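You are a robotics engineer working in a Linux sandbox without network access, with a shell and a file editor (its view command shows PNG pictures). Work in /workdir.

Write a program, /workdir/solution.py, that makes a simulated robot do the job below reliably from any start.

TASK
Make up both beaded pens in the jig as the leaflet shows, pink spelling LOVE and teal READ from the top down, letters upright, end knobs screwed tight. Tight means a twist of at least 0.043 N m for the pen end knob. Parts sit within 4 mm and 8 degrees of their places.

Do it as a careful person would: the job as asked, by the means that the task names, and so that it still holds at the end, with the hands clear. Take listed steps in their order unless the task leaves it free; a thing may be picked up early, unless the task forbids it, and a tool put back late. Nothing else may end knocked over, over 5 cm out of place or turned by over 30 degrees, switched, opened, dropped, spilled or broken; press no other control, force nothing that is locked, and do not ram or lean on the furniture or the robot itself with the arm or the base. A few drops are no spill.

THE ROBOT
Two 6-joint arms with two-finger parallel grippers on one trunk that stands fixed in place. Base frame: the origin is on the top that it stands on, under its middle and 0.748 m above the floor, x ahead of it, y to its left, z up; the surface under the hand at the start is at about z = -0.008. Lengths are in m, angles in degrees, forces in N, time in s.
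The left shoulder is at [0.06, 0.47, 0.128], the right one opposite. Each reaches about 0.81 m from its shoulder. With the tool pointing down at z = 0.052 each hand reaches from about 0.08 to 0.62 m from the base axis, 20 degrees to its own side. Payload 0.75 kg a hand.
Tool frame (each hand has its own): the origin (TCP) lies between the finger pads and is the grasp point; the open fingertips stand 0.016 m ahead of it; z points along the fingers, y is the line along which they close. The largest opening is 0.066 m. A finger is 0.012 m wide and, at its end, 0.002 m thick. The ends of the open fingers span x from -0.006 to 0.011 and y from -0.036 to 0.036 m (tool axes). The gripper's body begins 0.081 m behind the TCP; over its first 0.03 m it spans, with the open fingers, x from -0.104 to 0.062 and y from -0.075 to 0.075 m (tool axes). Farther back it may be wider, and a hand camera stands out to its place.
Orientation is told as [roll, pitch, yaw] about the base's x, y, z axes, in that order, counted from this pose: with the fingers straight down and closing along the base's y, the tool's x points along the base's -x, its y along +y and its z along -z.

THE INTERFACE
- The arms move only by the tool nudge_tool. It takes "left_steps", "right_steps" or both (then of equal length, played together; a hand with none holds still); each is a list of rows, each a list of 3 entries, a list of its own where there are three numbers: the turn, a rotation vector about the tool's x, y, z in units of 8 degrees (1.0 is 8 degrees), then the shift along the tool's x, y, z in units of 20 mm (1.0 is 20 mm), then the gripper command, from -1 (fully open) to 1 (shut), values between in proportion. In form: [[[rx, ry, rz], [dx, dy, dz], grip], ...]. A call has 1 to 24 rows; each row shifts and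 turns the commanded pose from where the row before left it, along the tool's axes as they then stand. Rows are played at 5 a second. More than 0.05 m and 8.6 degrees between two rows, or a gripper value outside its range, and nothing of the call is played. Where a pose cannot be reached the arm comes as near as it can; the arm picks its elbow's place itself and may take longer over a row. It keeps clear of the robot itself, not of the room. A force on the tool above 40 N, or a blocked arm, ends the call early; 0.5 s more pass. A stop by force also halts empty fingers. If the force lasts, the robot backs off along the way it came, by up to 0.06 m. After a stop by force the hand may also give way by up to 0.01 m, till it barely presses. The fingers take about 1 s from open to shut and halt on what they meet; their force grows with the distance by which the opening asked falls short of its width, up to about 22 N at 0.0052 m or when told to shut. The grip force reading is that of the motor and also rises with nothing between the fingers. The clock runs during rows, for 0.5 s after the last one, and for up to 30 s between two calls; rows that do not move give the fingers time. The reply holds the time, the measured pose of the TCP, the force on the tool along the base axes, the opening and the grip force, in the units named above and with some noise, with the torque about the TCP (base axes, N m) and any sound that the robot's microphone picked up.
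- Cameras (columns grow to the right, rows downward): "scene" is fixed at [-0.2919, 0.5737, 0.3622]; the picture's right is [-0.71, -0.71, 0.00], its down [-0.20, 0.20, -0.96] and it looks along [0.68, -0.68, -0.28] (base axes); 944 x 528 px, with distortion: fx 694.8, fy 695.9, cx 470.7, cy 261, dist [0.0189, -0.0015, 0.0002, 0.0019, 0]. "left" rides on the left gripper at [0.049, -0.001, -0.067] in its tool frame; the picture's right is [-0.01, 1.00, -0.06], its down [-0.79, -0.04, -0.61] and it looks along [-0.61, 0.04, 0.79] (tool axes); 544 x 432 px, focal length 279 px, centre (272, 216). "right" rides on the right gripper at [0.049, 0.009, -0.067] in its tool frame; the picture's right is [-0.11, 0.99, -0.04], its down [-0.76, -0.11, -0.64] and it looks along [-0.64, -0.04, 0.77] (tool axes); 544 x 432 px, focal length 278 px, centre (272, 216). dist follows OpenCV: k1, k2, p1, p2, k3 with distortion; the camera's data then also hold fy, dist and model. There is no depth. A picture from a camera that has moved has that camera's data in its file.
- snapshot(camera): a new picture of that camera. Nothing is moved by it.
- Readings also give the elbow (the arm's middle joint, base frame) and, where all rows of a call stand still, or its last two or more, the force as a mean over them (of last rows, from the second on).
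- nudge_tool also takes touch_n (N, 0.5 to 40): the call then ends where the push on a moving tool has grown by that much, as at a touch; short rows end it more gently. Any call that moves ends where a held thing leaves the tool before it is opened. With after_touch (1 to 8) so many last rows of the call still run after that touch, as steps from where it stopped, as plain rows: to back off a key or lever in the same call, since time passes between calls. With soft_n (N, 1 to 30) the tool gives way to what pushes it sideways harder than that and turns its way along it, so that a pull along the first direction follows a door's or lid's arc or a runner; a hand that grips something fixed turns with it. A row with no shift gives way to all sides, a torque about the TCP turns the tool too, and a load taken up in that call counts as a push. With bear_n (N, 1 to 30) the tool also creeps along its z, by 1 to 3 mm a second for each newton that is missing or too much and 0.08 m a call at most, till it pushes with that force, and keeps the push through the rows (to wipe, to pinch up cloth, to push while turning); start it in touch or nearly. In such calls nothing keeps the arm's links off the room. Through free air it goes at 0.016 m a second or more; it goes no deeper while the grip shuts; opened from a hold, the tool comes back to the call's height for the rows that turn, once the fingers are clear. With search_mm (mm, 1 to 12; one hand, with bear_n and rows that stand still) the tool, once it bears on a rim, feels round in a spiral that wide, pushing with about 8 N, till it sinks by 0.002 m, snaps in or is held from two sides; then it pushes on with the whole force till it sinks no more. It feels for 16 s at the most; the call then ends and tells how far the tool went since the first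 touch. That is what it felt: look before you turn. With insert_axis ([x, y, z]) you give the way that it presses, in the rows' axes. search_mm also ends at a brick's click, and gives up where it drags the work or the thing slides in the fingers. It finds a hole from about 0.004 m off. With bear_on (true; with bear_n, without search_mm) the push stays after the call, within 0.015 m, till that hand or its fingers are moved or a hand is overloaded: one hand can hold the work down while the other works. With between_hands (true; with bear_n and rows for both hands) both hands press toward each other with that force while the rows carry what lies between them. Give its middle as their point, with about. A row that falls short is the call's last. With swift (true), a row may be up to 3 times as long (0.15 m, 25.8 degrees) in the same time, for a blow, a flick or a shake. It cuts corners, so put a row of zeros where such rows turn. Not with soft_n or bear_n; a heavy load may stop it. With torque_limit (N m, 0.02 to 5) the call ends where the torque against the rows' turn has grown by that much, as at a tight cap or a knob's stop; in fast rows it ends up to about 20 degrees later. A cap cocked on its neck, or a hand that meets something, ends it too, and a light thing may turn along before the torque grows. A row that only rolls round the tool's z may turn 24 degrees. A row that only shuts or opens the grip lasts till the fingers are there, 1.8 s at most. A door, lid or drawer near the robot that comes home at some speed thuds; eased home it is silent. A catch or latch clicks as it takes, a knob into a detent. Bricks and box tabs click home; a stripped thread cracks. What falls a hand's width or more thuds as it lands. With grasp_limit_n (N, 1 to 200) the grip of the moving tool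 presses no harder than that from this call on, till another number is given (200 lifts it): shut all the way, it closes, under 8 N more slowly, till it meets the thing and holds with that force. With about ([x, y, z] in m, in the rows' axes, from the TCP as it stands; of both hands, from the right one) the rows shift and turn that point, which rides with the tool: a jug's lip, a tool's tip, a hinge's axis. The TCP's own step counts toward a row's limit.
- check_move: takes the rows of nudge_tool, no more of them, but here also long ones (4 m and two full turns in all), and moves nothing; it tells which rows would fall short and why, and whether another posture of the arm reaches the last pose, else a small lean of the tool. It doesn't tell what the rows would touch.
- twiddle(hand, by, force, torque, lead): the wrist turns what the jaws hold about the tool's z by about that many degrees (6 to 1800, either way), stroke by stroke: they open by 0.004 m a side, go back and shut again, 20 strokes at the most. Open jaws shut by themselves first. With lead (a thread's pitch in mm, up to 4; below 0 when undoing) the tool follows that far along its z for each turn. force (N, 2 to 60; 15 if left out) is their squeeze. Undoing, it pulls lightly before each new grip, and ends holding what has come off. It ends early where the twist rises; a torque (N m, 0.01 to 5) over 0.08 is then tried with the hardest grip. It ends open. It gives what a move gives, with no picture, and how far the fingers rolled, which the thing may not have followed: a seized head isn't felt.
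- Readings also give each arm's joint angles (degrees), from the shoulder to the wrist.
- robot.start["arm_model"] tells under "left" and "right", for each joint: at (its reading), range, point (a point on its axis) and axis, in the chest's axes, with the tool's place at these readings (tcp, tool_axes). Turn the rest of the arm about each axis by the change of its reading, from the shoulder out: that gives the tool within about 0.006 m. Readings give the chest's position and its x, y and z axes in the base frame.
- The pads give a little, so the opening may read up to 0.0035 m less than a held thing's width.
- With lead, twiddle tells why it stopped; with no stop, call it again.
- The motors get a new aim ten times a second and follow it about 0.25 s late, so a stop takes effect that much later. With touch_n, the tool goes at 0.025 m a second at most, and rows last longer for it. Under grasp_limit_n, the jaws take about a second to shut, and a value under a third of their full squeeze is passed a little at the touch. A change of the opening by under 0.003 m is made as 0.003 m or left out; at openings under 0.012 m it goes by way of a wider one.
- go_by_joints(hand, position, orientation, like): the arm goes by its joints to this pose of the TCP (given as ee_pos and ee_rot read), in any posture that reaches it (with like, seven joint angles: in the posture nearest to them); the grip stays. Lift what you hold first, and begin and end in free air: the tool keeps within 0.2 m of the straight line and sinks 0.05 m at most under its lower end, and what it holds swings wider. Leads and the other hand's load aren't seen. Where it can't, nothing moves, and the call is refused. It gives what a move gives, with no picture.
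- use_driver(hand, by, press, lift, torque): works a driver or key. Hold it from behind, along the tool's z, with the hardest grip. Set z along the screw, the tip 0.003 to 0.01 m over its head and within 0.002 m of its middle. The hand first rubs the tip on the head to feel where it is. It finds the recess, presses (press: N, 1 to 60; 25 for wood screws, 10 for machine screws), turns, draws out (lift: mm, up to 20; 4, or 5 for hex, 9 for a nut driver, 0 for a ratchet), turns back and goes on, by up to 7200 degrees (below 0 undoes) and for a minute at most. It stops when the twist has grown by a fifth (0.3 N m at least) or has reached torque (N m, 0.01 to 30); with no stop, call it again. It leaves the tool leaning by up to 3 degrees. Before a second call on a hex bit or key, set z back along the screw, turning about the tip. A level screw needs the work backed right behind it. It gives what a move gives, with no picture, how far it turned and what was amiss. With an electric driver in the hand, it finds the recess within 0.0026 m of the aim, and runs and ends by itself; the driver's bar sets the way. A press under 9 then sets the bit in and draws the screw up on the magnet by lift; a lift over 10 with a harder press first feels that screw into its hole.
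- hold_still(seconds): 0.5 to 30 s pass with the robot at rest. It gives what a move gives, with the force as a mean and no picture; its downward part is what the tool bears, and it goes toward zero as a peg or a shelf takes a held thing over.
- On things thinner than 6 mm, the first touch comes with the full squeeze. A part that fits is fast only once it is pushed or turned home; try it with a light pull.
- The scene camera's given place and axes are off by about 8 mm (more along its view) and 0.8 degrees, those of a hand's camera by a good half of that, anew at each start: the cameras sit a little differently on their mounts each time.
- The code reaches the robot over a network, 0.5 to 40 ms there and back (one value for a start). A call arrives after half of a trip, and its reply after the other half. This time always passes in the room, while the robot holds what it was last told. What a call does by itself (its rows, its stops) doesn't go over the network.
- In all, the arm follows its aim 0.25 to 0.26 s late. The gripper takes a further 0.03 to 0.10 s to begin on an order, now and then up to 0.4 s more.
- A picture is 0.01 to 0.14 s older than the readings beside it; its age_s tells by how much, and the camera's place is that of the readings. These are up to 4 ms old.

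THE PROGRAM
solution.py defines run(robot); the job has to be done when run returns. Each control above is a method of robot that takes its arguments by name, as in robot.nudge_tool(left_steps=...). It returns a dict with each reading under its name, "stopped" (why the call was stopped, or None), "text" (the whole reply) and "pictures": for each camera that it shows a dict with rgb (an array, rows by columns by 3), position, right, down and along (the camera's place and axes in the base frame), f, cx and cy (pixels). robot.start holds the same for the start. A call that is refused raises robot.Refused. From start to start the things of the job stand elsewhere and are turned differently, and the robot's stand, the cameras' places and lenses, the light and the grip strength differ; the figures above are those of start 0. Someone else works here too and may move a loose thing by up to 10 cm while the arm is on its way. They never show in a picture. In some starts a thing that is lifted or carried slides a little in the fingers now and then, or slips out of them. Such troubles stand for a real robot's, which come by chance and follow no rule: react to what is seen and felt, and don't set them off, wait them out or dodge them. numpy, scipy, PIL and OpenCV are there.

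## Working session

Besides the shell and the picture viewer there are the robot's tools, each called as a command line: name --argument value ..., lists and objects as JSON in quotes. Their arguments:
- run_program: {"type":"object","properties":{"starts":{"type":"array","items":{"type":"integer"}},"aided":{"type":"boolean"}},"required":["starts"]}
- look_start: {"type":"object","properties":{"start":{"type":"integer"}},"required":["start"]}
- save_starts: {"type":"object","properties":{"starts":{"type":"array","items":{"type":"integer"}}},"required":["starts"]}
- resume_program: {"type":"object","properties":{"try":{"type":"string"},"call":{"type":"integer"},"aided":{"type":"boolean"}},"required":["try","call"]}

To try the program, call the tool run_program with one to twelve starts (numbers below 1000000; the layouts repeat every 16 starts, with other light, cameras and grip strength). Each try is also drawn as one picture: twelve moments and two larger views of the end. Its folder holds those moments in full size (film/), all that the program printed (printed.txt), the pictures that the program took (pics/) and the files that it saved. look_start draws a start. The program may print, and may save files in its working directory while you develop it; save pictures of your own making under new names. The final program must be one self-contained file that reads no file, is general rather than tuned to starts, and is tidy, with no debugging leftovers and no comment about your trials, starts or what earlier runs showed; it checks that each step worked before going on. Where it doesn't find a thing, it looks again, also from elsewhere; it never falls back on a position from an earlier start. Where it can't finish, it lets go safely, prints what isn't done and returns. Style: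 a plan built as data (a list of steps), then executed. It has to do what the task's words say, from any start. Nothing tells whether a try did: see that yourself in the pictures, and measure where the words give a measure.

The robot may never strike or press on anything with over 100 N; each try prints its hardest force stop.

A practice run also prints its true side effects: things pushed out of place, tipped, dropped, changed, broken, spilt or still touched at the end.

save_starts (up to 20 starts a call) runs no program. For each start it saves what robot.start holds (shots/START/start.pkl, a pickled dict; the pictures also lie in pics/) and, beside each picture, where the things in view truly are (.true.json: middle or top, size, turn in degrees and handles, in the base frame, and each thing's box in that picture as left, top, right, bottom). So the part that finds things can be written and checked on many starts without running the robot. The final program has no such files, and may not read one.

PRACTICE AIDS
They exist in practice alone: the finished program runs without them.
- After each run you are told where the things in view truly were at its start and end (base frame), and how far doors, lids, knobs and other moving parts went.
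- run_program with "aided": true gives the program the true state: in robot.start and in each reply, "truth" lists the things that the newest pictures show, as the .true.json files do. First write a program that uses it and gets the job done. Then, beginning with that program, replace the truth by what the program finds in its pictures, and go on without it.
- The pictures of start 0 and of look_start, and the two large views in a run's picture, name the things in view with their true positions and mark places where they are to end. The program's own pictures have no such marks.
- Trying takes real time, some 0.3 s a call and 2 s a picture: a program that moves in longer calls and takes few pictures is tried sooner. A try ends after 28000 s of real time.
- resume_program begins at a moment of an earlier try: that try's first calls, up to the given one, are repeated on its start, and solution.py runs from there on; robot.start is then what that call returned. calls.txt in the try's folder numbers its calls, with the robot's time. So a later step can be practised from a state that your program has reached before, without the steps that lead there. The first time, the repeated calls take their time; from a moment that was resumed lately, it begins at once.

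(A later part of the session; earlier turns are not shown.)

```bash
cd /workdir && cat src/35_parts.py src/37_rod.py src/40_arm.py
```

```text
# ---------------------------------------------------------------- recognising the parts

LETTERING = """
+#########+.....  .....++++++.....  .#######++#####.  .++++++++++++++.
+#########+.....  ....########....  +#######++#####+  .##############.
+#########+.....  ...##########...  +#######++#####+  .##############.
.+########+.....  ..#####++#####..  .#######.+#####.  ..+####+...+###.
..+#####........  .+####...+####+.  ..#####+..+###..  ...####+....###.
..+#####........  .+####....####+.  ..+####+..+###..  ...####+....###.
..+#####........  .#####....#####.  ..+#####..###+..  ..+#####++......
..+#####........  .####+....#####.  ...#####..###...  ...#######......
..+#####....+++.  .####+....#####.  ...#####..###...  ...#######......
..+#####...+###+  .#####....#####.  ...+####++##+...  ..+#####+...+++.
..+#####...+###+  .+####....####+.  ...+####+###+...  ...####+....###.
..+#####...####+  .+####+..+####+.  ....########....  ..+####+....###.
.##############+  ..#####++#####..  ....########....  ..+#####++++###.
+##############+  ..+##########...  ....+######+....  .##############.
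.##############+  ...+########....  .....######+....  .##############.
.##############.  .....++++++.....  .....######.....  .+############+.

+###########....  ...#######+.....  .##########+....
+############+..  ...########.....  +###########+...
+#############..  ...########+....  +############+..
.######+######..  ...+#######+....  .#############+.
..#####..#####..  ....+#++####....  ..#####..######.
..#####..+####..  ....##+.####....  ..#####..+#####.
..#####++#####..  ....##..####+...  ..#####...#####+
..###########...  ...+##..####+...  ..#####...#####+
..###########...  ...+##++#####...  ..#####...#####+
..###########+..  ...##########...  ..#####...#####+
..#####.+####+..  ..+###+++####+..  ..#####..+#####.
..####+..####+..  ..+##....####+..  ..#####..######.
.######+.######.  .+###+..+#####+.  .#############+.
.#######.######+  .#####..#######.  +#############..
.#######.+#####.  .#####..#######.  +###########+...
.######+..+####.  .+####..#######.  .#########++....
"""
GLYPHS = {letter: np.float32([[".+#".index(sign) / 2 for sign in row.split()[i]]
                              for row in block.splitlines()])
          for letters, block in zip(("LOVE", "RAD"), LETTERING.strip().split("\n\n"))
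          for i, letter in enumerate(letters)}
BLACK_LETTERS = "EAO"
LETTER_FACES = [frame(BEAD_EDGE / 2 * n, n, np.cross(EZ, n)) for n in (EX, EY, -EX, -EY)]


@dataclass(frozen=True)
class Kind:
    form: str
    paint: str
    letter: str = ""

    def __str__(self):
        return " ".join(filter(None, (self.paint, self.letter, self.form)))

    @property
    def shape(self):
        return {"bead": BEAD, "knob": KNOB, "barrel": BARREL}[self.form]

    def prints(self):
        """What is not in the part's paint: square pictures, each with the frame of its face."""
        hole = cv2.circle(np.zeros((31, 31), np.float32), (15, 15), 5, 1.0, -1)
        if self.form != "bead":
            return [(hole, frame(-KNOB_HEIGHT / 2 * EZ, -EZ, EX))] * (self.form == "knob")
        return ([(hole, frame(BEAD_EDGE / 2 * n, n, EX)) for n in (EZ, -EZ)]
                + [(np.pad(GLYPHS[self.letter], 4), face) for face in LETTER_FACES])


def sketch(view, kind, pose):
    """How a part would look: the corner of its window, its silhouette and its print there."""
    seen = inv(view.pose) @ pose
    pixels = view.project(carry(seen, kind.shape.corners))
    border = 3 + int(0.1 * np.ptp(pixels, axis=0).min())
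    corner = np.floor(pixels.min(0)).astype(int) - border
    size = np.minimum(np.ceil(pixels.max(0)).astype(int) + border + 1 - corner, 500)
    body = np.zeros(size[::-1], np.uint8)
    cv2.fillConvexPoly(body, cv2.convexHull(np.int32(16 * (pixels - corner))), 255, cv2.LINE_AA, 4)
    ink = np.zeros(size[::-1], np.float32)
    square = rectangle((-0.5, -0.5), (0.5, 0.5))
    for picture, face in kind.prints():
        face = seen @ face
        if unit(face[:3, 2]) @ unit(face[:3, 3]) < -0.15:
            quad = view.project(carry(face, BEAD_EDGE * np.c_[square, np.zeros(4)])) - corner
            warp = cv2.getPerspectiveTransform(
                np.float32((square * [1, -1] + 0.5) * len(picture) - 0.5), np.float32(quad))
            ink += cv2.warpPerspective(picture, warp, tuple(size))
    return corner, np.float32(body / 255), cv2.GaussianBlur(ink, (0, 0), 0.8)


def window(image, corner, size):
    return cv2.warpAffine(image, np.c_[np.eye(2), -corner], tuple(size), flags=cv2.INTER_NEAREST)


def correlation(seen, shown, expected, region):
    """Correlation of a pattern with what a picture shows of its region, for every shift."""
    def total(picture, pattern):
        return cv2.matchTemplate(shown * picture, region * pattern, cv2.TM_CCORR)

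    area = np.maximum(total(1, 1), 1)
    mean_seen, mean_expected = total(seen, 1) / area, total(1, expected) / area
    together = total(seen, expected) / area - mean_seen * mean_expected
    spread = (np.maximum(total(seen ** 2, 1) / area - mean_seen ** 2, 0.015)
              * np.maximum(total(1, expected ** 2) / area - mean_expected ** 2, 0.025))
    return together / np.sqrt(spread) * np.minimum(1, 2 * area / (region.sum() + 1))


def likeness(view, kind, pose, clear, reach=0):
    """How well the picture agrees with a part shifted by up to reach pixels, and that shift."""
    corner, body, ink = sketch(view, kind, pose)
    images = clear, view.tint(kind.paint), view.marks(kind.paint)
    shown, paint, marks = (window(image, corner - reach, np.add(body.shape[::-1], 2 * reach))
                           for image in images)
    rim = 5 + 2 * (min(body.shape) // 14)
    scores = []
    if kind.paint != "white":
        scores.append(correlation(paint, shown, body - 0.6 * ink,
                                  cv2.dilate(body, np.ones((rim, rim)))))
    if kind.form == "bead":
        scores.append(correlation(marks, shown, ink, cv2.erode(body, np.ones((3, 3)))))
    _, best, _, place = cv2.minMaxLoc(np.mean(scores, 0))
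    return best, np.array(place) - reach


def reading(scenes, kind, pose):
    """How well the faces of a bead show its letter, the right way up for this pose."""
    grid = (np.dstack(np.meshgrid(range(48), range(47, -1, -1), 23.5)) - 23.5) * BEAD_EDGE / 48
    glyph = np.pad(cv2.resize(GLYPHS[kind.letter], (32, 32)), 3)
    glyph *= -1 if kind.letter in BLACK_LETTERS else 1
    marks, weights = [0.6], [1.0]
    for (view, clear), face in itertools.product(scenes, pose @ LETTER_FACES):
        pixels = view.pixels(carry(face, grid))
        if (angle_between(face[:3, 2], view.pose[:3, 3] - face[:3, 3]) < 70 * DEG
                and sample(clear, pixels[6:-6, 6:-6]).mean() > 0.9):
            sides = norm(pixels[[0, -1], [-1, 0]] - pixels[0, 0], axis=1) + 1
            expected = cv2.GaussianBlur(glyph, (0, 0), 40 / sides[0], sigmaY=40 / sides[1])
            seen = np.float32(sample(view.raw, pixels, cv2.INTER_CUBIC).mean(2))
            marks.append(cv2.matchTemplate(seen, expected, cv2.TM_CCOEFF_NORMED).max())
            weights.append(sides.min() ** 2)
    return np.average(marks, weights=weights)


def match_part(view, kind, poses, clear, within, level=True):
    """The best of some poses of a part, each moved by up to a distance, and its likeness.

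    A part is moved on its level, or else at its distance from the camera.
    """
    camera, results = view.pose, []
    for pose in poses:
        seen = carry(inv(camera), pose[:3, 3])
        if seen[2] < 0.03 or abs(seen[:2]).max() > 1.2 * seen[2]:
            continue
        score, step = likeness(view, kind, pose, clear, int(within * view.focal / seen[2]) + 1)
        moved = pose.copy()
        moved[:3, 3] = (view.on_level(view.project(seen) + step, pose[2, 3]) if level else
                        carry(camera, seen + np.r_[step * seen[2] / view.focal, 0]))
        results.append((score, moved))
    return max(results, key=lambda result: result[0], default=(0.0, poses[0]))


def fit_pose(sights, pose, sigma, axes=np.eye(4), reaches=(4, 3, 2, 2), prior=None):
    """Sets shapes that share a pose onto their edges, starting from that pose.

    sigma tells how far it may shift (mm) from prior along these axes and turn (degrees).
    """
    cameras = [inv(sight.view.pose) for sight in sights]
    pivot = frame(pose[:3, 3], axes[:3, 2], axes[:3, 0])
    rest = inv(pivot) @ pose
    offset = np.zeros(3) if prior is None else carry(inv(pivot), prior[:3, 3])
    fit = fit_shapes(sights, lambda x: [camera @ pivot @ screw(x) @ rest for camera in cameras],
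                     np.zeros(6), np.repeat([MM, DEG], 3) * sigma, reaches, np.r_[offset, 0, 0, 0])
    return pivot @ screw(fit.x) @ rest, fit


def sight_of(view, kind, clear):
    return Sight(view, kind.shape, clear, None if kind.paint == "white" else kind.paint)


def lying(kind, place, heading, tilt, level, size):
    """The pose of a part that rests on a level with its axis tilted toward a heading."""
    pose = turn("z", heading) @ turn("y", tilt) @ turn("z", 90 * DEG) @ scaled(size)
    return shift([*place[:2], level - carry(pose, kind.shape.corners)[:, 2].min()]) @ pose


def tilt_of(pose):
    return angle_between(pose[:3, 2], EZ)


def on_side(pose):
    return 45 * DEG < tilt_of(pose) < 135 * DEG


def ways_to_lie(kind, place, level, size, tilts=(0, 90, 180), step=15):
    for tilt in tilts:
        for heading in range(0, 360 if tilt == 90 else 90 if kind.form == "bead" else 1, step):
            yield lying(kind, place, heading * DEG, tilt * DEG, level, size)


def fitting_colours(view, kind, pose, clear):
    """From 0 to 1: whether a part's plain surface shows its paint, with bare table round it."""
    corner, body, ink = sketch(view, kind, pose)

    def share(paint, region):
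        region = region * window(clear, corner, body.shape[::-1]) > 0.8
        painted = window(view.tint(paint), corner, body.shape[::-1])[region]
        return (painted.sum() + 2) / (len(painted) + 2)

    plain = "deep gold" if kind.paint == "gold" else kind.paint
    return (min(1, share(plain, cv2.erode(body - ink, np.ones((2, 2)))) / 0.6)
            * min(1, 0.7 + 0.5 * share("white", 1 - cv2.dilate(body, np.ones((5, 5))))))


def judge(view, kind, poses, clear, within):
    """The best of some poses of a part on the table, with a mark from 0 to 1."""
    score, pose = match_part(view, kind, poses, clear, within)
    return score and score * fitting_colours(view, kind, pose, clear), pose


def glimpses(view, kind, clear, level, size, tilts):
    """Likeness and rough pose of what may be parts of a kind in a view of the table."""
    mask = np.uint8((view.marks if kind.paint == "white" else view.tint)(kind.paint) * clear > 0.45)
    mask = cv2.morphologyEx(mask, cv2.MORPH_CLOSE, np.ones((5, 5), np.uint8))
    for patch in patches(mask, 10):
        points = view.on_level(patch, level + 8 * MM)
        middle = points.mean(0)
        breadth = np.sqrt(len(patch)) * carry(inv(view.pose), middle)[2] / view.focal
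        if not (-0.02 < middle[0] < 0.57 and abs(middle[1]) < 0.66
                and norm(middle - view.pose[:3, 3]) < 0.42
                and breadth > (3 if kind.paint == "white" else 8) * MM):
            continue
        if kind.form == "barrel":
            along = np.linalg.svd(points - middle, full_matrices=False)[2][0]
            poses = [lying(kind, middle, heading_of(along), 90 * DEG, level, size)]
        elif breadth < 30 * MM:
            poses = list(ways_to_lie(kind, middle, level, size, tilts, 30))
        else:
            continue
        score, pose = judge(view, kind, poses, clear, 7 * MM)
        if score > 0.45:
            yield score, pose


def showing(scenes, kind, pose):
    """The scenes that have a good view of a part at this pose."""
    return [(view, clear) for view, clear in scenes
            if sample(clear, view.pixels(carry(pose, kind.shape.corners))).mean() > 0.7
            and norm(pose[:3, 3] - view.pose[:3, 3]) < 0.42]


def sightings(scenes, kind, level, size, tilts=(0,)):
    """Marks and poses, best first, of what looks like a kind of part in all views that show it.

    Each scene is a view with the mask of where the table is seen in it.
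    """
    levels = (level + PEN_REST, level) if kind.form == "barrel" else (level,)
    guesses = [guess for view, clear in scenes for level in levels
               for guess in glimpses(view, kind, clear, level, size, tilts)]
    results = []
    for _, pose in sorted(guesses, key=lambda guess: -guess[0]):
        if all(norm(pose[:3, 3] - other[:3, 3]) > 9 * MM for _, other in results):
            marks = [judge(view, kind, [pose], clear, 3 * MM)[0]
                     for view, clear in showing(scenes, kind, pose)]
            results.append((np.mean(marks) if marks else 0.4, pose))
    return sorted(results, key=lambda result: -result[0])


# ---------------------------------------------------------------- a pen's bright rod

def rod_evidence(view, clear, ends, axes, length):
    """How clearly a view shows the outline of the last stretch of each of some rods.

    The rods are given by their ends and their axes, whose length is the size of the set.
    """
    eye = view.pose[:3, 3]
    domes = ends - ROD_RADIUS * axes
    side = unit(np.cross(axes, domes - eye))[:, None]
    up = unit(np.cross(domes - eye, side[:, 0]))[:, None]
    stem = domes[:, None] - np.linspace(0, length, 14)[:, None] * axes[:, None]
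    arc = np.linspace(-70, 70, 6)[:, None] * DEG
    stretches = (stem, side), (stem, -side), (domes[:, None], np.cos(arc) * up + np.sin(arc) * side)

    def edge(pixels, outward):
        across, down = (sample(slope, pixels) for slope in view.slopes)
        normal = norm(across * outward[..., :1] + down * outward[..., 1:], axis=-1)
        strength = np.maximum(1.5 * normal - 0.5 * np.hypot(*norm([across, down], axis=-1)), 0)
        return strength / (strength + 7) * sample(clear, pixels)

    marks = []
    for middles, outward in stretches:
        rim = view.pixels(middles + ROD_RADIUS * norm(axes[0]) * outward)
        outward = unit(rim - view.pixels(middles))
        marks.append(np.mean(edge(rim, outward) - 0.5 * edge(rim + 2.5 * outward, outward), 1))
    return (np.sum(marks, 0) + np.min(marks, 0)) / 4


def find_rod_end(scenes, pen, length, within):
    """Where the rod ends of a pen that has about this pose, and how clearly it is seen there."""
    pivot, guess = carry(pen, np.outer([-25 * MM, ROD_END], EZ))
    for reach, step in ((within, 0.5 * MM), (np.full(3, 0.5 * MM), 0.1 * MM)):
        grid = np.meshgrid(*(np.arange(-far, far + step / 2, step) for far in reach))
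        ends = guess + np.stack(grid, -1).reshape(-1, 3)
        axes = norm(pen[:3, 2]) * unit(ends - pivot)
        marks = np.mean([rod_evidence(*scene, ends, axes, length) for scene in scenes], 0)
        guess = ends[marks.argmax()]
    return guess, marks.max()


# ---------------------------------------------------------------- one arm

# A joint follows its command only once that leads or trails it by about this much.
PLAY = DEG * np.array([[-0.16, -0.9, -0.38, -0.05, -0.18, -0.15],
                       [0.16, 0.4, 0.38, 0.05, 0.1, 0.15]])
# How large the errors of an arm may be: of its joints, its foot's place and its camera's seat.
ERROR_SIGMA = np.r_[DEG * np.array([0.9, 0.5, 0.4, 3, 2, 3]),
                    MM * np.array([4, 4, 1.5]), DEG * np.array([0.25, 0.25, 0.1]),
                    MM * np.array([0.4, 0.4, 0.8]), DEG * np.array([0.15, 0.2, 0.1])]
FULL_OPENING = 0.066
# Balls (x, y, z, radius in the tool frame) that cover the hand, and one finger when shut.
HAND_BALLS = MM * np.array([[51, 0, -73, 16], [-90, 0, -115, 32], [-45, 0, -120, 22],
                            *([0, y, -88, 24] for y in (-61, -30, 0, 30, 61)),
                            [0, 0, -120, 30], [0, 0, -155, 38], [0, 0, -200, 42]])
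FINGER_BALLS = MM * np.array([[1, 1, 14, 3], [6, 1, 14, 3], [-1, 2.5, 8, 4.5], [6, 2.5, 8, 4.5],
                              [-2, 5, 0, 6.5], [6, 5, 0, 6.5], [1, 7, -12, 13], [0, 12, -28, 18],
                              [0, 16, -50, 27]])
GAZE = np.array([-0.37, 0, 0.93])      # where the camera sees past the fingers, tool frame


def camera_pose(picture):
    return frame(np.array(picture["position"]), np.array(picture["along"]),
                 np.array(picture["right"]))


class Arm:
    """Moves one arm and knows, once calibrated, where its tool and camera truly are."""

    def __init__(self, robot, hand):
        self.robot, self.hand = robot, hand
        self.errors = np.zeros(len(ERROR_SIGMA))
        self.play, self.lead = PLAY.copy(), np.zeros(6)
        self.balance = np.ones(3)
        self.load = np.zeros((0, 4))
        self.note(robot.start)
        self.opening = self.width
        self.told_mount = inv(forward(hand, self.q)) @ camera_pose(self.picture())
        self.mount = self.told_mount

    def picture(self):
        return self.robot.snapshot(camera=self.hand)["pictures"][self.hand]

    def note(self, reply):
        def reading(name):
            return np.array(reply[f"{self.hand}_{name}"])

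        roll, pitch, yaw = DEG * reading("ee_rot")
        told = (shift(reading("ee_pos")) @ turn("z", yaw) @ turn("y", pitch) @ turn("x", roll)
                @ turn("y", np.pi))
        self.q = inverse(self.hand, told)
        self.width = float(reading("gripper_width"))
        self.force = reading("ft_force")
        self.twist = -reading("wrist_torque") @ told[:3, 2]     # against a clockwise roll
        self.reply = reply

    def look(self):
        picture = self.picture()
        self.q = inverse(self.hand, camera_pose(picture) @ inv(self.told_mount))
        return View(picture, self)

    def pose_at(self, q, errors=None):
        offsets, foot, seat = np.split(self.errors if errors is None else errors, 3)
        return self.footing(foot) @ forward(self.hand, q + offsets) @ screw(seat)

    def footing(self, error):
        return shift(shoulder(self.hand)) @ screw(error) @ shift(-shoulder(self.hand))

    @property
    def pose(self):
        return self.pose_at(self.q)

    def joints_for(self, pose):
        offsets, foot, seat = np.split(self.errors, 3)
        return inverse(self.hand, inv(self.footing(foot)) @ pose @ inv(screw(seat))) - offsets

    def reaches(self, pose):
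        return joint_room(self.joints_for(pose)) > 0

    def balls(self, q, opening=None):
        """Middles (..., count, 3) and radii of balls that cover the arm.

        The hand is taken as it is now, with its load, or else empty at the given opening.
        """
        upper, elbow, wrist, tcp = links(self.hand, q + self.errors[:6])
        finger = FINGER_BALLS + [0, (opening or max(self.opening, self.width)) / 2, 0, 0]
        load = self.load[:0] if opening else self.load
        balls = np.vstack([HAND_BALLS, finger, finger * [1, -1, 1, 1], load])
        parts = np.linspace(0.2, 1, 5)
        middles = [tcp[..., :3, :3] @ balls[:, :3].T + tcp[..., :3, 3:]]
        middles += [a[..., :3, 3:] * (1 - parts) + b[..., :3, 3:] * parts
                    for a, b in ((wrist, elbow), (elbow, upper))]
        middles = np.swapaxes(np.concatenate(middles, -1), -1, -2)
        return carry(self.footing(self.errors[6:12]), middles), np.r_[balls[:, 3], [0.05] * 10]

    def aimed_at(self, target, distance, heading, lean, roll=0.0):
        """The tool pose from which the camera sees a point clear of the fingers."""
        pose = hand_pose(np.zeros(3), heading, lean) @ turn("z", roll)
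        return shift(target - carry(pose, self.mount[:3, 3] + distance * GAZE)) @ pose

    def bearing(self, point):
        return heading_of(point - shoulder(self.hand))

    def send(self, rows, **options):
        """Plays rows of (turn, shift)."""
        grip = float(np.clip(1 - 2 * self.opening / FULL_OPENING, -1, 1))
        steps = [[(row[:3] / (8 * DEG)).tolist(), (row[3:] / 0.02).tolist(), grip] for row in rows]
        for first in range(0, len(steps), 24):
            options[f"{self.hand}_steps"] = steps[first:first + 24]
            try:
                self.note(self.robot.nudge_tool(**options))
            except self.robot.Refused as refusal:
                raise Trouble(refusal) from refusal
            if self.reply["stopped"]:
                self.lead = np.zeros(6)
                reason = self.reply["stopped"]
                raise (Slipped if "left the tool" in reason else Trouble)(reason)

    def follow(self, path, stride=0.035, rest=2, **options):
        """Goes through joint postures, leading each joint by its play."""
        aims, at, lead = [self.q + self.lead], self.q, self.lead
        for q in path:
            lead = np.where(abs(q - at) < 0.02 * DEG, lead, np.where(q < at, *self.play))
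            probe = forward(self.hand, np.linspace(aims[-1], q + lead, 9))
            moves = np.array([pose_error(b, a) for a, b in zip(probe, probe[1:])])
            count = max(8 * norm(moves[:, :3], axis=1).max() / stride,
                        8 * norm(moves[:, 3:], axis=1).max() / (7.5 * DEG),
                        abs(q - at).max() / (10 * DEG))
            aims += list(np.linspace(aims[-1], q + lead, int(count) + 2)[1:])
            at = q
        poses = forward(self.hand, np.array(aims))
        rows = [np.r_[rotvec(step), step[:3, 3]] for step in inv(poses[:-1]) @ poses[1:]]
        self.lead = lead
        self.send(rows + [np.zeros(6)] * rest, **options)

    def line_to(self, goal):
        """Joint postures along the straight way to a pose."""
        start = self.pose
        error = pose_error(goal, start)
        count = int(max(norm(error[:3]) / 0.015, norm(error[3:]) / (6 * DEG))) + 1
        path = []
        for part in np.arange(1, count + 1) / count:
            pose = screw(np.r_[0, 0, 0, part * error[3:]]) @ start
            pose[:3, 3] = start[:3, 3] + part * error[:3]
            path.append(self.joints_for(pose))
        return path

    def slide(self, goal, stride=0.016, **options):
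        self.follow(self.line_to(goal), stride, **options)

    def correct(self, goal, slack, **options):
        """One small move toward a pose that spares the joints with much play from reversing.

        slack tells how much each of the six errors (base axes, at the fingertips) matters.
        """
        pose = self.pose @ shift(TIPS)
        error = pose_error(goal @ shift(TIPS), pose) / slack
        jacobian = np.array([pose_error(self.pose_at(self.q + step) @ shift(TIPS), pose)
                             for step in 1e-4 * np.eye(6)]).T / 1e-4 / slack[:, None]
        choices, band = [], np.ptp(self.play, axis=0)
        for frozen in itertools.product((0, 1), repeat=3):
            stiff = np.diag(0.7 / DEG + 1e5 * np.r_[frozen, 0, 0, 0])
            move = np.linalg.solve(jacobian.T @ jacobian + stiff ** 2, jacobian.T @ error)
            reverses = (move * self.lead <= 0) & (abs(move) > 0.02 * DEG)
            doubt = norm(jacobian, axis=0) * 0.15 * band * reverses
            choices.append((norm(jacobian @ move - error) ** 2 + doubt @ doubt, move, reverses))
        _, move, reverses = min(choices, key=lambda choice: choice[0])
        aim = self.q + move
        self.follow([aim], 0.008, **options)
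        band += 0.15 * reverses * np.sign(move) * (aim - self.q)
        self.play = PLAY * np.clip(band / np.ptp(PLAY, axis=0), 0.3, 1.8)

    def settle(self, goal, across=0.5 * MM, height=1.5 * MM, rounds=8):
        """Creeps to a pose till the fingertips are within the tolerances; gives the last view."""
        slack = np.r_[across, across, height, np.full(3, 1.0 * DEG)]
        for _ in range(rounds):
            if self.force[2] > 8:
                raise Trouble(f"the {self.hand} hand bears on something")
            view = self.look()
            error = pose_error(goal @ shift(TIPS), self.pose @ shift(TIPS))
            if norm(error[:2]) < across and abs(error[2]) < height and norm(error[3:]) < 1.5 * DEG:
                return view
            self.correct(goal, slack)
        return self.look()

    def grip(self, opening, **options):
        self.opening = opening
        self.send([np.zeros(6)] * 2, **options)
```

```bash
cd /workdir && cat src/50_calib.py src/60_bench.py
```

```text
# ---------------------------------------------------------------- calibration

def fit_mount(arm, views):
    """Finds where the camera truly sits, and its colour cast, from the fingers in its views."""
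    whole = np.ones(views[0].raw.shape[:2], np.float32)
    sights = [Sight(view, FINGERS[side], whole, "black") for view in views for side in FINGERS]

    def poses(x):
        tool = inv(arm.told_mount @ screw(x))
        return [tool @ shift(side * view.width / 2 * EY) for view in views for side in FINGERS]

    sigma = np.r_[4 * MM, 4 * MM, 6 * MM, np.full(3, 0.35 * DEG)]
    fits = [fit_shapes(sights, poses, np.r_[0, down, 0, 0, 0, 0], sigma,
                       (24, 24, 16, 16, 10, 10, 6, 6, 4, 3, 2, 2), np.zeros(6))
            for down in (0, -5 * MM, 5 * MM)]
    fit = max(fits, key=Fit.share)
    arm.mount = arm.told_mount @ screw(fit.x)
    grey = np.mean([np.median(view.rgb[cv2.erode(1 - view.clear(), np.ones((15, 15))) > 0], 0)
                    for view in views], 0)
    arm.balance = grey.mean() / grey
    return fit.share()


def jig_pose(numbers):
    """Pose of the jig, size included, from x, y, z, heading and size."""
    return shift(numbers[:3]) @ turn("z", numbers[3]) @ scaled(numbers[4])


JIG_PARTS = [(PLATE_SHAPE, None, np.eye(4))] + [
    part for paint, y in SOCKET_Y.items()
    for part in ((LABEL, paint, shift([LABEL_X, y, 0])), (SOCKET, "gold", shift(y * EY)))]


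def jig_sights(view, jig):
    sockets = [carry(jig @ shift(y * EY), SOCKET_HULL) for y in SOCKET_Y.values()]
    free, behind = view.clear(), view.clear(sockets)
    return [Sight(view, shape, free if shape is SOCKET else behind, paint)
            for shape, paint, _ in JIG_PARTS]


def label_pairs(view):
    """Guesses of the jig from pink and teal patches that lie as its two labels do."""
    places = {}
    for paint in SOCKET_Y:
        mask = np.uint8((view.tint(paint) > 0.5) & (view.clear() > 0))
        mask = cv2.morphologyEx(mask, cv2.MORPH_CLOSE, np.ones((5, 5), np.uint8))
        boxes = [cv2.minAreaRect(np.float32(view.on_level(patch, PLATE[1, 2])[:, :2]))
                 for patch in patches(mask, 40)]
        places[paint] = [np.array(middle) for middle, size, _ in boxes
                         if 0.03 < max(size) < 0.062 and 0.007 < min(size) < 0.026]
    for pink, teal in itertools.product(places["pink"], places["teal"]):
        size = norm(pink - teal) / (2 * SOCKET_Y["pink"])
        if 0.75 < size < 1.3:
            numbers = np.r_[(pink + teal) / 2, 0, wrap(heading_of(pink - teal) - 90 * DEG), size]
            numbers[:3] = carry(jig_pose(numbers), -LABEL_X * EX)
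            yield jig_pose(numbers)


def spot_jig(view, expected=None):
    """The best match of the jig in one picture: its share of edges and its seeming pose.

    Its drawings on the leaflet seem to lie far off, and are passed over for that.
    """
    best = (0.0, None)
    to_camera = inv(view.pose)
    for jig in [*label_pairs(view), *([] if expected is None else [expected])]:
        fit = fit_shapes(jig_sights(view, jig),
                         lambda x: [to_camera @ jig @ screw(x) @ at for _, _, at in JIG_PARTS],
                         np.zeros(6), np.r_[np.full(3, 0.01), np.full(3, 5 * DEG)],
                         (8, 8, 6, 6, 4, 4, 3, 2, 2))
        share = min(fit.share(), 1.3 * fit.share([2]), 1.3 * fit.share([4]))
        jig = jig @ screw(fit.x)
        near = jig[0, 3] < 0.52 if expected is None else norm((jig - expected)[:3, 3]) < 0.09
        if near and share > best[0]:
            best = (share, jig)
    return best


def fit_arms(spotted):
    """Calibrates the arms on views of the jig, given with its seeming poses; gives its numbers."""
    arms = list(dict.fromkeys(view.arm for view, _ in spotted))
    marks = np.vstack([PLATE_HULL[1::2]] + [[0, y, SOCKET_TOP] for y in SOCKET_Y.values()])
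    pixels = [view.project(carry(seeming, marks)) for view, seeming in spotted]
    first = spotted[0][0].pose @ spotted[0][1]
    prior = np.r_[first[:2, 3], 0, heading_of(first[:, 0]), 1, np.tile(0 * ERROR_SIGMA, len(arms))]
    sigma = np.r_[0.05, 0.05, 0.02, 0.3, 0.06, np.tile(ERROR_SIGMA, len(arms))]

    def jigs(x):
        errors = dict(zip(arms, x[5:].reshape(len(arms), -1)))
        return [inv(view.arm.pose_at(view.q, errors[view.arm]) @ view.arm.mount) @ jig_pose(x)
                for view, _ in spotted]

    def misfit(change):
        gaps = [view.project(carry(jig, marks)) - seen
                for (view, _), jig, seen in zip(spotted, jigs(prior + sigma * change), pixels)]
        return np.r_[np.ravel(gaps), change]

    rough = least_squares(misfit, np.zeros(len(prior)), loss="soft_l1", f_scale=2, ftol=1e-4).x
    guess = prior + sigma * rough
    for arm, errors in zip(arms, guess[5:].reshape(len(arms), -1)):
        arm.errors = errors
    fit = fit_shapes([sight for view, _ in spotted for sight in jig_sights(view, jig_pose(guess))],
                     lambda x: [jig @ at for jig in jigs(x) for _, _, at in JIG_PARTS],
                     guess, sigma, (4, 3, 2, 2), prior)
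    for arm, errors in zip(arms, fit.x[5:].reshape(len(arms), -1)):
        arm.errors = errors
    return fit


# ---------------------------------------------------------------- the bench

SURVEY = [(0.1, 0.22), (0.24, 0.1), (0.38, 0.13), (0.4, 0.33), (0.26, 0.3), (0.22, 0.44)]
REST_JOINTS = DEG * np.array([-12, -38, 112, 0, 100, 0])
CLUTTER = 0.032        # nothing loose on the table is higher than this
FRONT = 0.46           # the leaflets stand beyond this, or beyond a part that lies there
BERTH = 0.015          # the room that a free move keeps


def spread_out(postures, count):
    """Indices of so many postures that differ the most, in the order of a short tour."""
    apart = norm((postures[:, None] - postures) * [3, 2, 2, 1, 1.5, 0.7], axis=-1)
    chosen = [0]
    while len(chosen) < min(count, len(postures)):
        chosen.append(int(apart[chosen].min(0).argmax()))
    tour = [chosen.pop(0)]
    while chosen:
        tour.append(chosen.pop(int(apart[tour[-1], chosen].argmin())))
    return tour


def gap_between(moving, fixed):
    """The least distance between two sets of balls, for each posture of the first."""
    distances = norm(moving[0][..., None, :] - fixed[0], axis=-1)
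    return (distances - moving[1][:, None] - fixed[1]).min((-2, -1))


class Bench:
    """Both arms and the fixed things round them; moves the arms clear of all that."""

    def __init__(self, robot):
        self.robot = robot
        self.arms = [Arm(robot, hand) for hand in SIDE]
        self.jig, self.level, self.size = None, 0.0, 1.0
        self.open_places = [np.zeros(3)]
        self.tops = dict.fromkeys(SOCKET_Y, SOCKET_TOP)

    def other(self, arm):
        return self.arms[1 - self.arms.index(arm)]

    def jig_gap(self, points, astride=None):
        """How far points are from the jig and its pens, but for the pen that is named."""
        if self.jig is None:
            return np.ones(points.shape[:-1])
        local = carry(inv(self.jig), points)
        gaps = [norm(local - np.clip(local, *PLATE), axis=-1)]
        for paint, top in self.tops.items():
            aside = norm(local[..., :2] - [0, SOCKET_Y[paint]], axis=-1)
            pen_top = 0 if paint == astride else top
            for radius, height in ((SOCKET_RADIUS, SOCKET_TOP), (10 * MM, pen_top)):
                gaps.append(np.hypot(np.maximum(aside - radius, 0),
                                     np.maximum(local[..., 2] - height, 0)))
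        return self.size * np.min(gaps, 0)

    def room(self, arm, q, floor=CLUTTER, things=None, opening=None, astride=None):
        """The least distance of the arm in these postures from table, leaflet, jig and robot.

        things are further balls to keep off; astride names a pen that is between the fingers.
        """
        middles, radii = arm.balls(q, opening)
        x, y, z = np.moveaxis(middles, -1, 0)
        bays = [place[0] + 0.035 - 0.4 * abs(y - place[1]) for place in self.open_places]
        front = np.maximum(np.max(bays, 0), FRONT)
        gaps = [z - self.level - floor, np.hypot(x, y) - np.where(z < 0.14, 0.07, 0.03),
                np.maximum(0.92 * (front + 0.4 * z - x), z - 0.26), self.jig_gap(middles, astride)]
        others = filter(None, (things, self.other(arm).balls(REST_JOINTS)))
        return np.min([(np.min(gaps, 0) - radii).min(-1)]
                      + [gap_between((middles, radii), balls) for balls in others], 0)

    def can_be(self, arm, pose, berth=BERTH, **limits):
        """Whether an arm takes a pose with room round it and without being stretched out."""
        q = arm.joints_for(pose)
        return joint_room(q) > 0 and q[2] > 42 * DEG and self.room(arm, q, **limits) > berth

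    def leg(self, arm, start, end, ends):
        """Postures from one to another, closer together where room is short, and the room to spare.

        Less room is asked for near the two postures at the ends of the whole way.
        """
        path = np.linspace(start, end, 3 + int(abs(end - start).max() / (1.5 * DEG)))
        room = self.room(arm, path)
        offsets = forward(arm.hand, path)[:, None] - forward(arm.hand, ends)
        apart = norm(offsets[..., :3, 3], axis=-1)
        needed = np.minimum(self.room(arm, ends) - 2 * MM + 0.08 * apart, 8 * MM).min(1)
        strides = norm(np.diff(arm.balls(path)[0], axis=0), axis=-1).max(1)
        rows = np.r_[0, np.cumsum(strides / np.clip(0.8 * room[1:], 0.005, 0.04))]
        at = np.interp(np.linspace(0, rows[-1], int(rows[-1]) + 2)[1:], rows,
                       np.linspace(0, 1, len(path)))
        return list(start + np.outer(at, end - start)), (room - needed).min()

    def route(self, arm, goal):
        """The quickest of some ways to a posture that come no nearer to things than they must."""
        def ways_out(q):
            pose = arm.pose_at(q)
            raised = [q - DEG * np.array([0, up, -up / 2, 0, 0, 0]) for up in (8, 18, 32)]
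            raised += [arm.joints_for(shift(up * EZ) @ pose @ shift(-back * EZ))
                       for up, back in ((0.05, 0), (0.13, 0), (0, 0.06), (0.08, 0.08))]
            least = min(joint_room(q), 0) - 3 * DEG
            return [q] + [high for high in raised if joint_room(high) > least]

        ends = np.array([arm.q, goal])
        firsts = [(q, self.leg(arm, arm.q, q, ends)) for q in ways_out(arm.q)]
        lasts = [(q, self.leg(arm, q, goal, ends)) for q in ways_out(goal)]
        folded = [np.r_[q[0], REST_JOINTS[1:3], q[3:]] for q in ends]
        for least, over in itertools.product((0, -3 * MM), ([], folded)):
            ways = []
            for (out, first), (back, last) in itertools.product(firsts, lasts):
                if min(first[1], last[1]) > least:
                    stops = [out, *over, back]
                    legs = [self.leg(arm, a, b, ends) for a, b in zip(stops, stops[1:])]
                    if min(spare for _, spare in legs) > least:
                        ways.append([q for path, _ in (first, *legs, last) for q in path])
            if ways:
                return min(ways, key=len)
        raise Trouble(f"no clear way for the {arm.hand} arm")

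    def back_off(self, arm):
        """Raises an arm that is close to something, leaning its tool where the reach ends."""
        for _ in range(8):
            if self.room(arm, arm.q) > 2 * MM:
                return
            higher = shift(0.015 * EZ) @ arm.pose
            leant_back = arm.q - DEG * np.array([0, 1.5, 0, 0, 0, 0])
            arm.follow([arm.joints_for(higher) if arm.reaches(higher) else leant_back], 0.008)

    def go(self, arm, pose, opening=None):
        """Takes an arm to a pose, with its fingers as narrow as may be; the other one makes way."""
        self.rest(self.other(arm))
        if opening and opening < arm.opening:
            arm.grip(opening)
        arm.follow(self.route(arm, arm.joints_for(pose)))
        if opening and opening > arm.opening:
            arm.grip(opening)

    def rest(self, arm):
        if abs(arm.q - REST_JOINTS).max() > 4 * DEG:
            arm.follow(self.route(arm, REST_JOINTS))

    def sweep(self, arm, aside=(0, 0)):
        """Views of the arm's half of the table, taken as they are asked for."""
        for x, y in np.add(SURVEY, aside):
            for lean in (0, 15, 30):
                pose = hand_pose([x, y * SIDE[arm.hand], 0.22], 0, lean * DEG)
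                if self.can_be(arm, pose, opening=FULL_OPENING):
                    self.go(arm, pose, FULL_OPENING)
                    yield arm.look()
                    break

    def set_camera(self, arm):
        for view in self.sweep(arm):
            arm.grip(0.03)
            narrow = arm.look()
            arm.grip(FULL_OPENING)
            if fit_mount(arm, [view, narrow]) > 0.75:
                return
        raise Trouble(f"the {arm.hand} camera does not show its fingers")

    def circle_jig(self, arm, middle):
        """Views of the jig from very different postures."""
        for distances in ((0.19, 0.25), (0.3, 0.36)):
            poses = [arm.aimed_at(middle, distance, arm.bearing(middle) + aside * DEG, lean * DEG,
                                  roll * DEG)
                     for distance in distances for aside in (0, -45, 45)
                     for lean in (20, 0, -15, 38) for roll in (0, -60, 60, -110, 110)]
            poses = [pose for pose in poses if self.can_be(arm, pose, 0.035)]
            if len(poses) > 5:
                break
        views, postures = [], np.array([arm.joints_for(pose) for pose in poses])
        for i in spread_out(postures, 11) if poses else ():
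            self.go(arm, poses[i])
            views.append(arm.look())
        return views

    def calibrate(self):
        """Finds the jig and sets both arms by it; gives the views of the table taken on the way."""
        def spotted(views):
            matches = [(view, *spot_jig(view, self.jig)) for view in views]
            return [(view, inv(view.pose) @ jig)
                    for view, share, jig in sorted(matches, key=lambda m: -m[1]) if share > 0.5]

        self.jig, self.level, self.size = None, 0.0, 1.0
        for arm in self.arms:
            arm.errors = np.zeros_like(ERROR_SIGMA)
        for arm in self.arms:
            self.set_camera(arm)
        for aside in ((0, 0), (0.04, 0.07), (-0.03, -0.08)):
            survey = [view for arm in self.arms[::-1] for view in self.sweep(arm, aside)]
            seen = spotted(survey)
            if seen:
                break
        else:
            raise Trouble("the jig was not found")
        self.jig = seen[0][0].pose @ seen[0][1]
        views = [view for view, _ in seen]
        for arm in self.arms:
            views += self.circle_jig(arm, self.jig[:3, 3] + 0.02 * EZ)
        for _ in range(2):
            seen = spotted(views)
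            fit = fit_arms(seen)
            self.jig, self.level, self.size = jig_pose(fit.x), fit.x[2], fit.x[4]
        if len(seen) < 6 or fit.share() < 0.5:
            raise Trouble("the views of the jig do not agree")
        DBG("calib", [sum(v.arm is a for v, _ in seen) for a in self.arms], fit.share(), fit.x[:5])
        return survey
```

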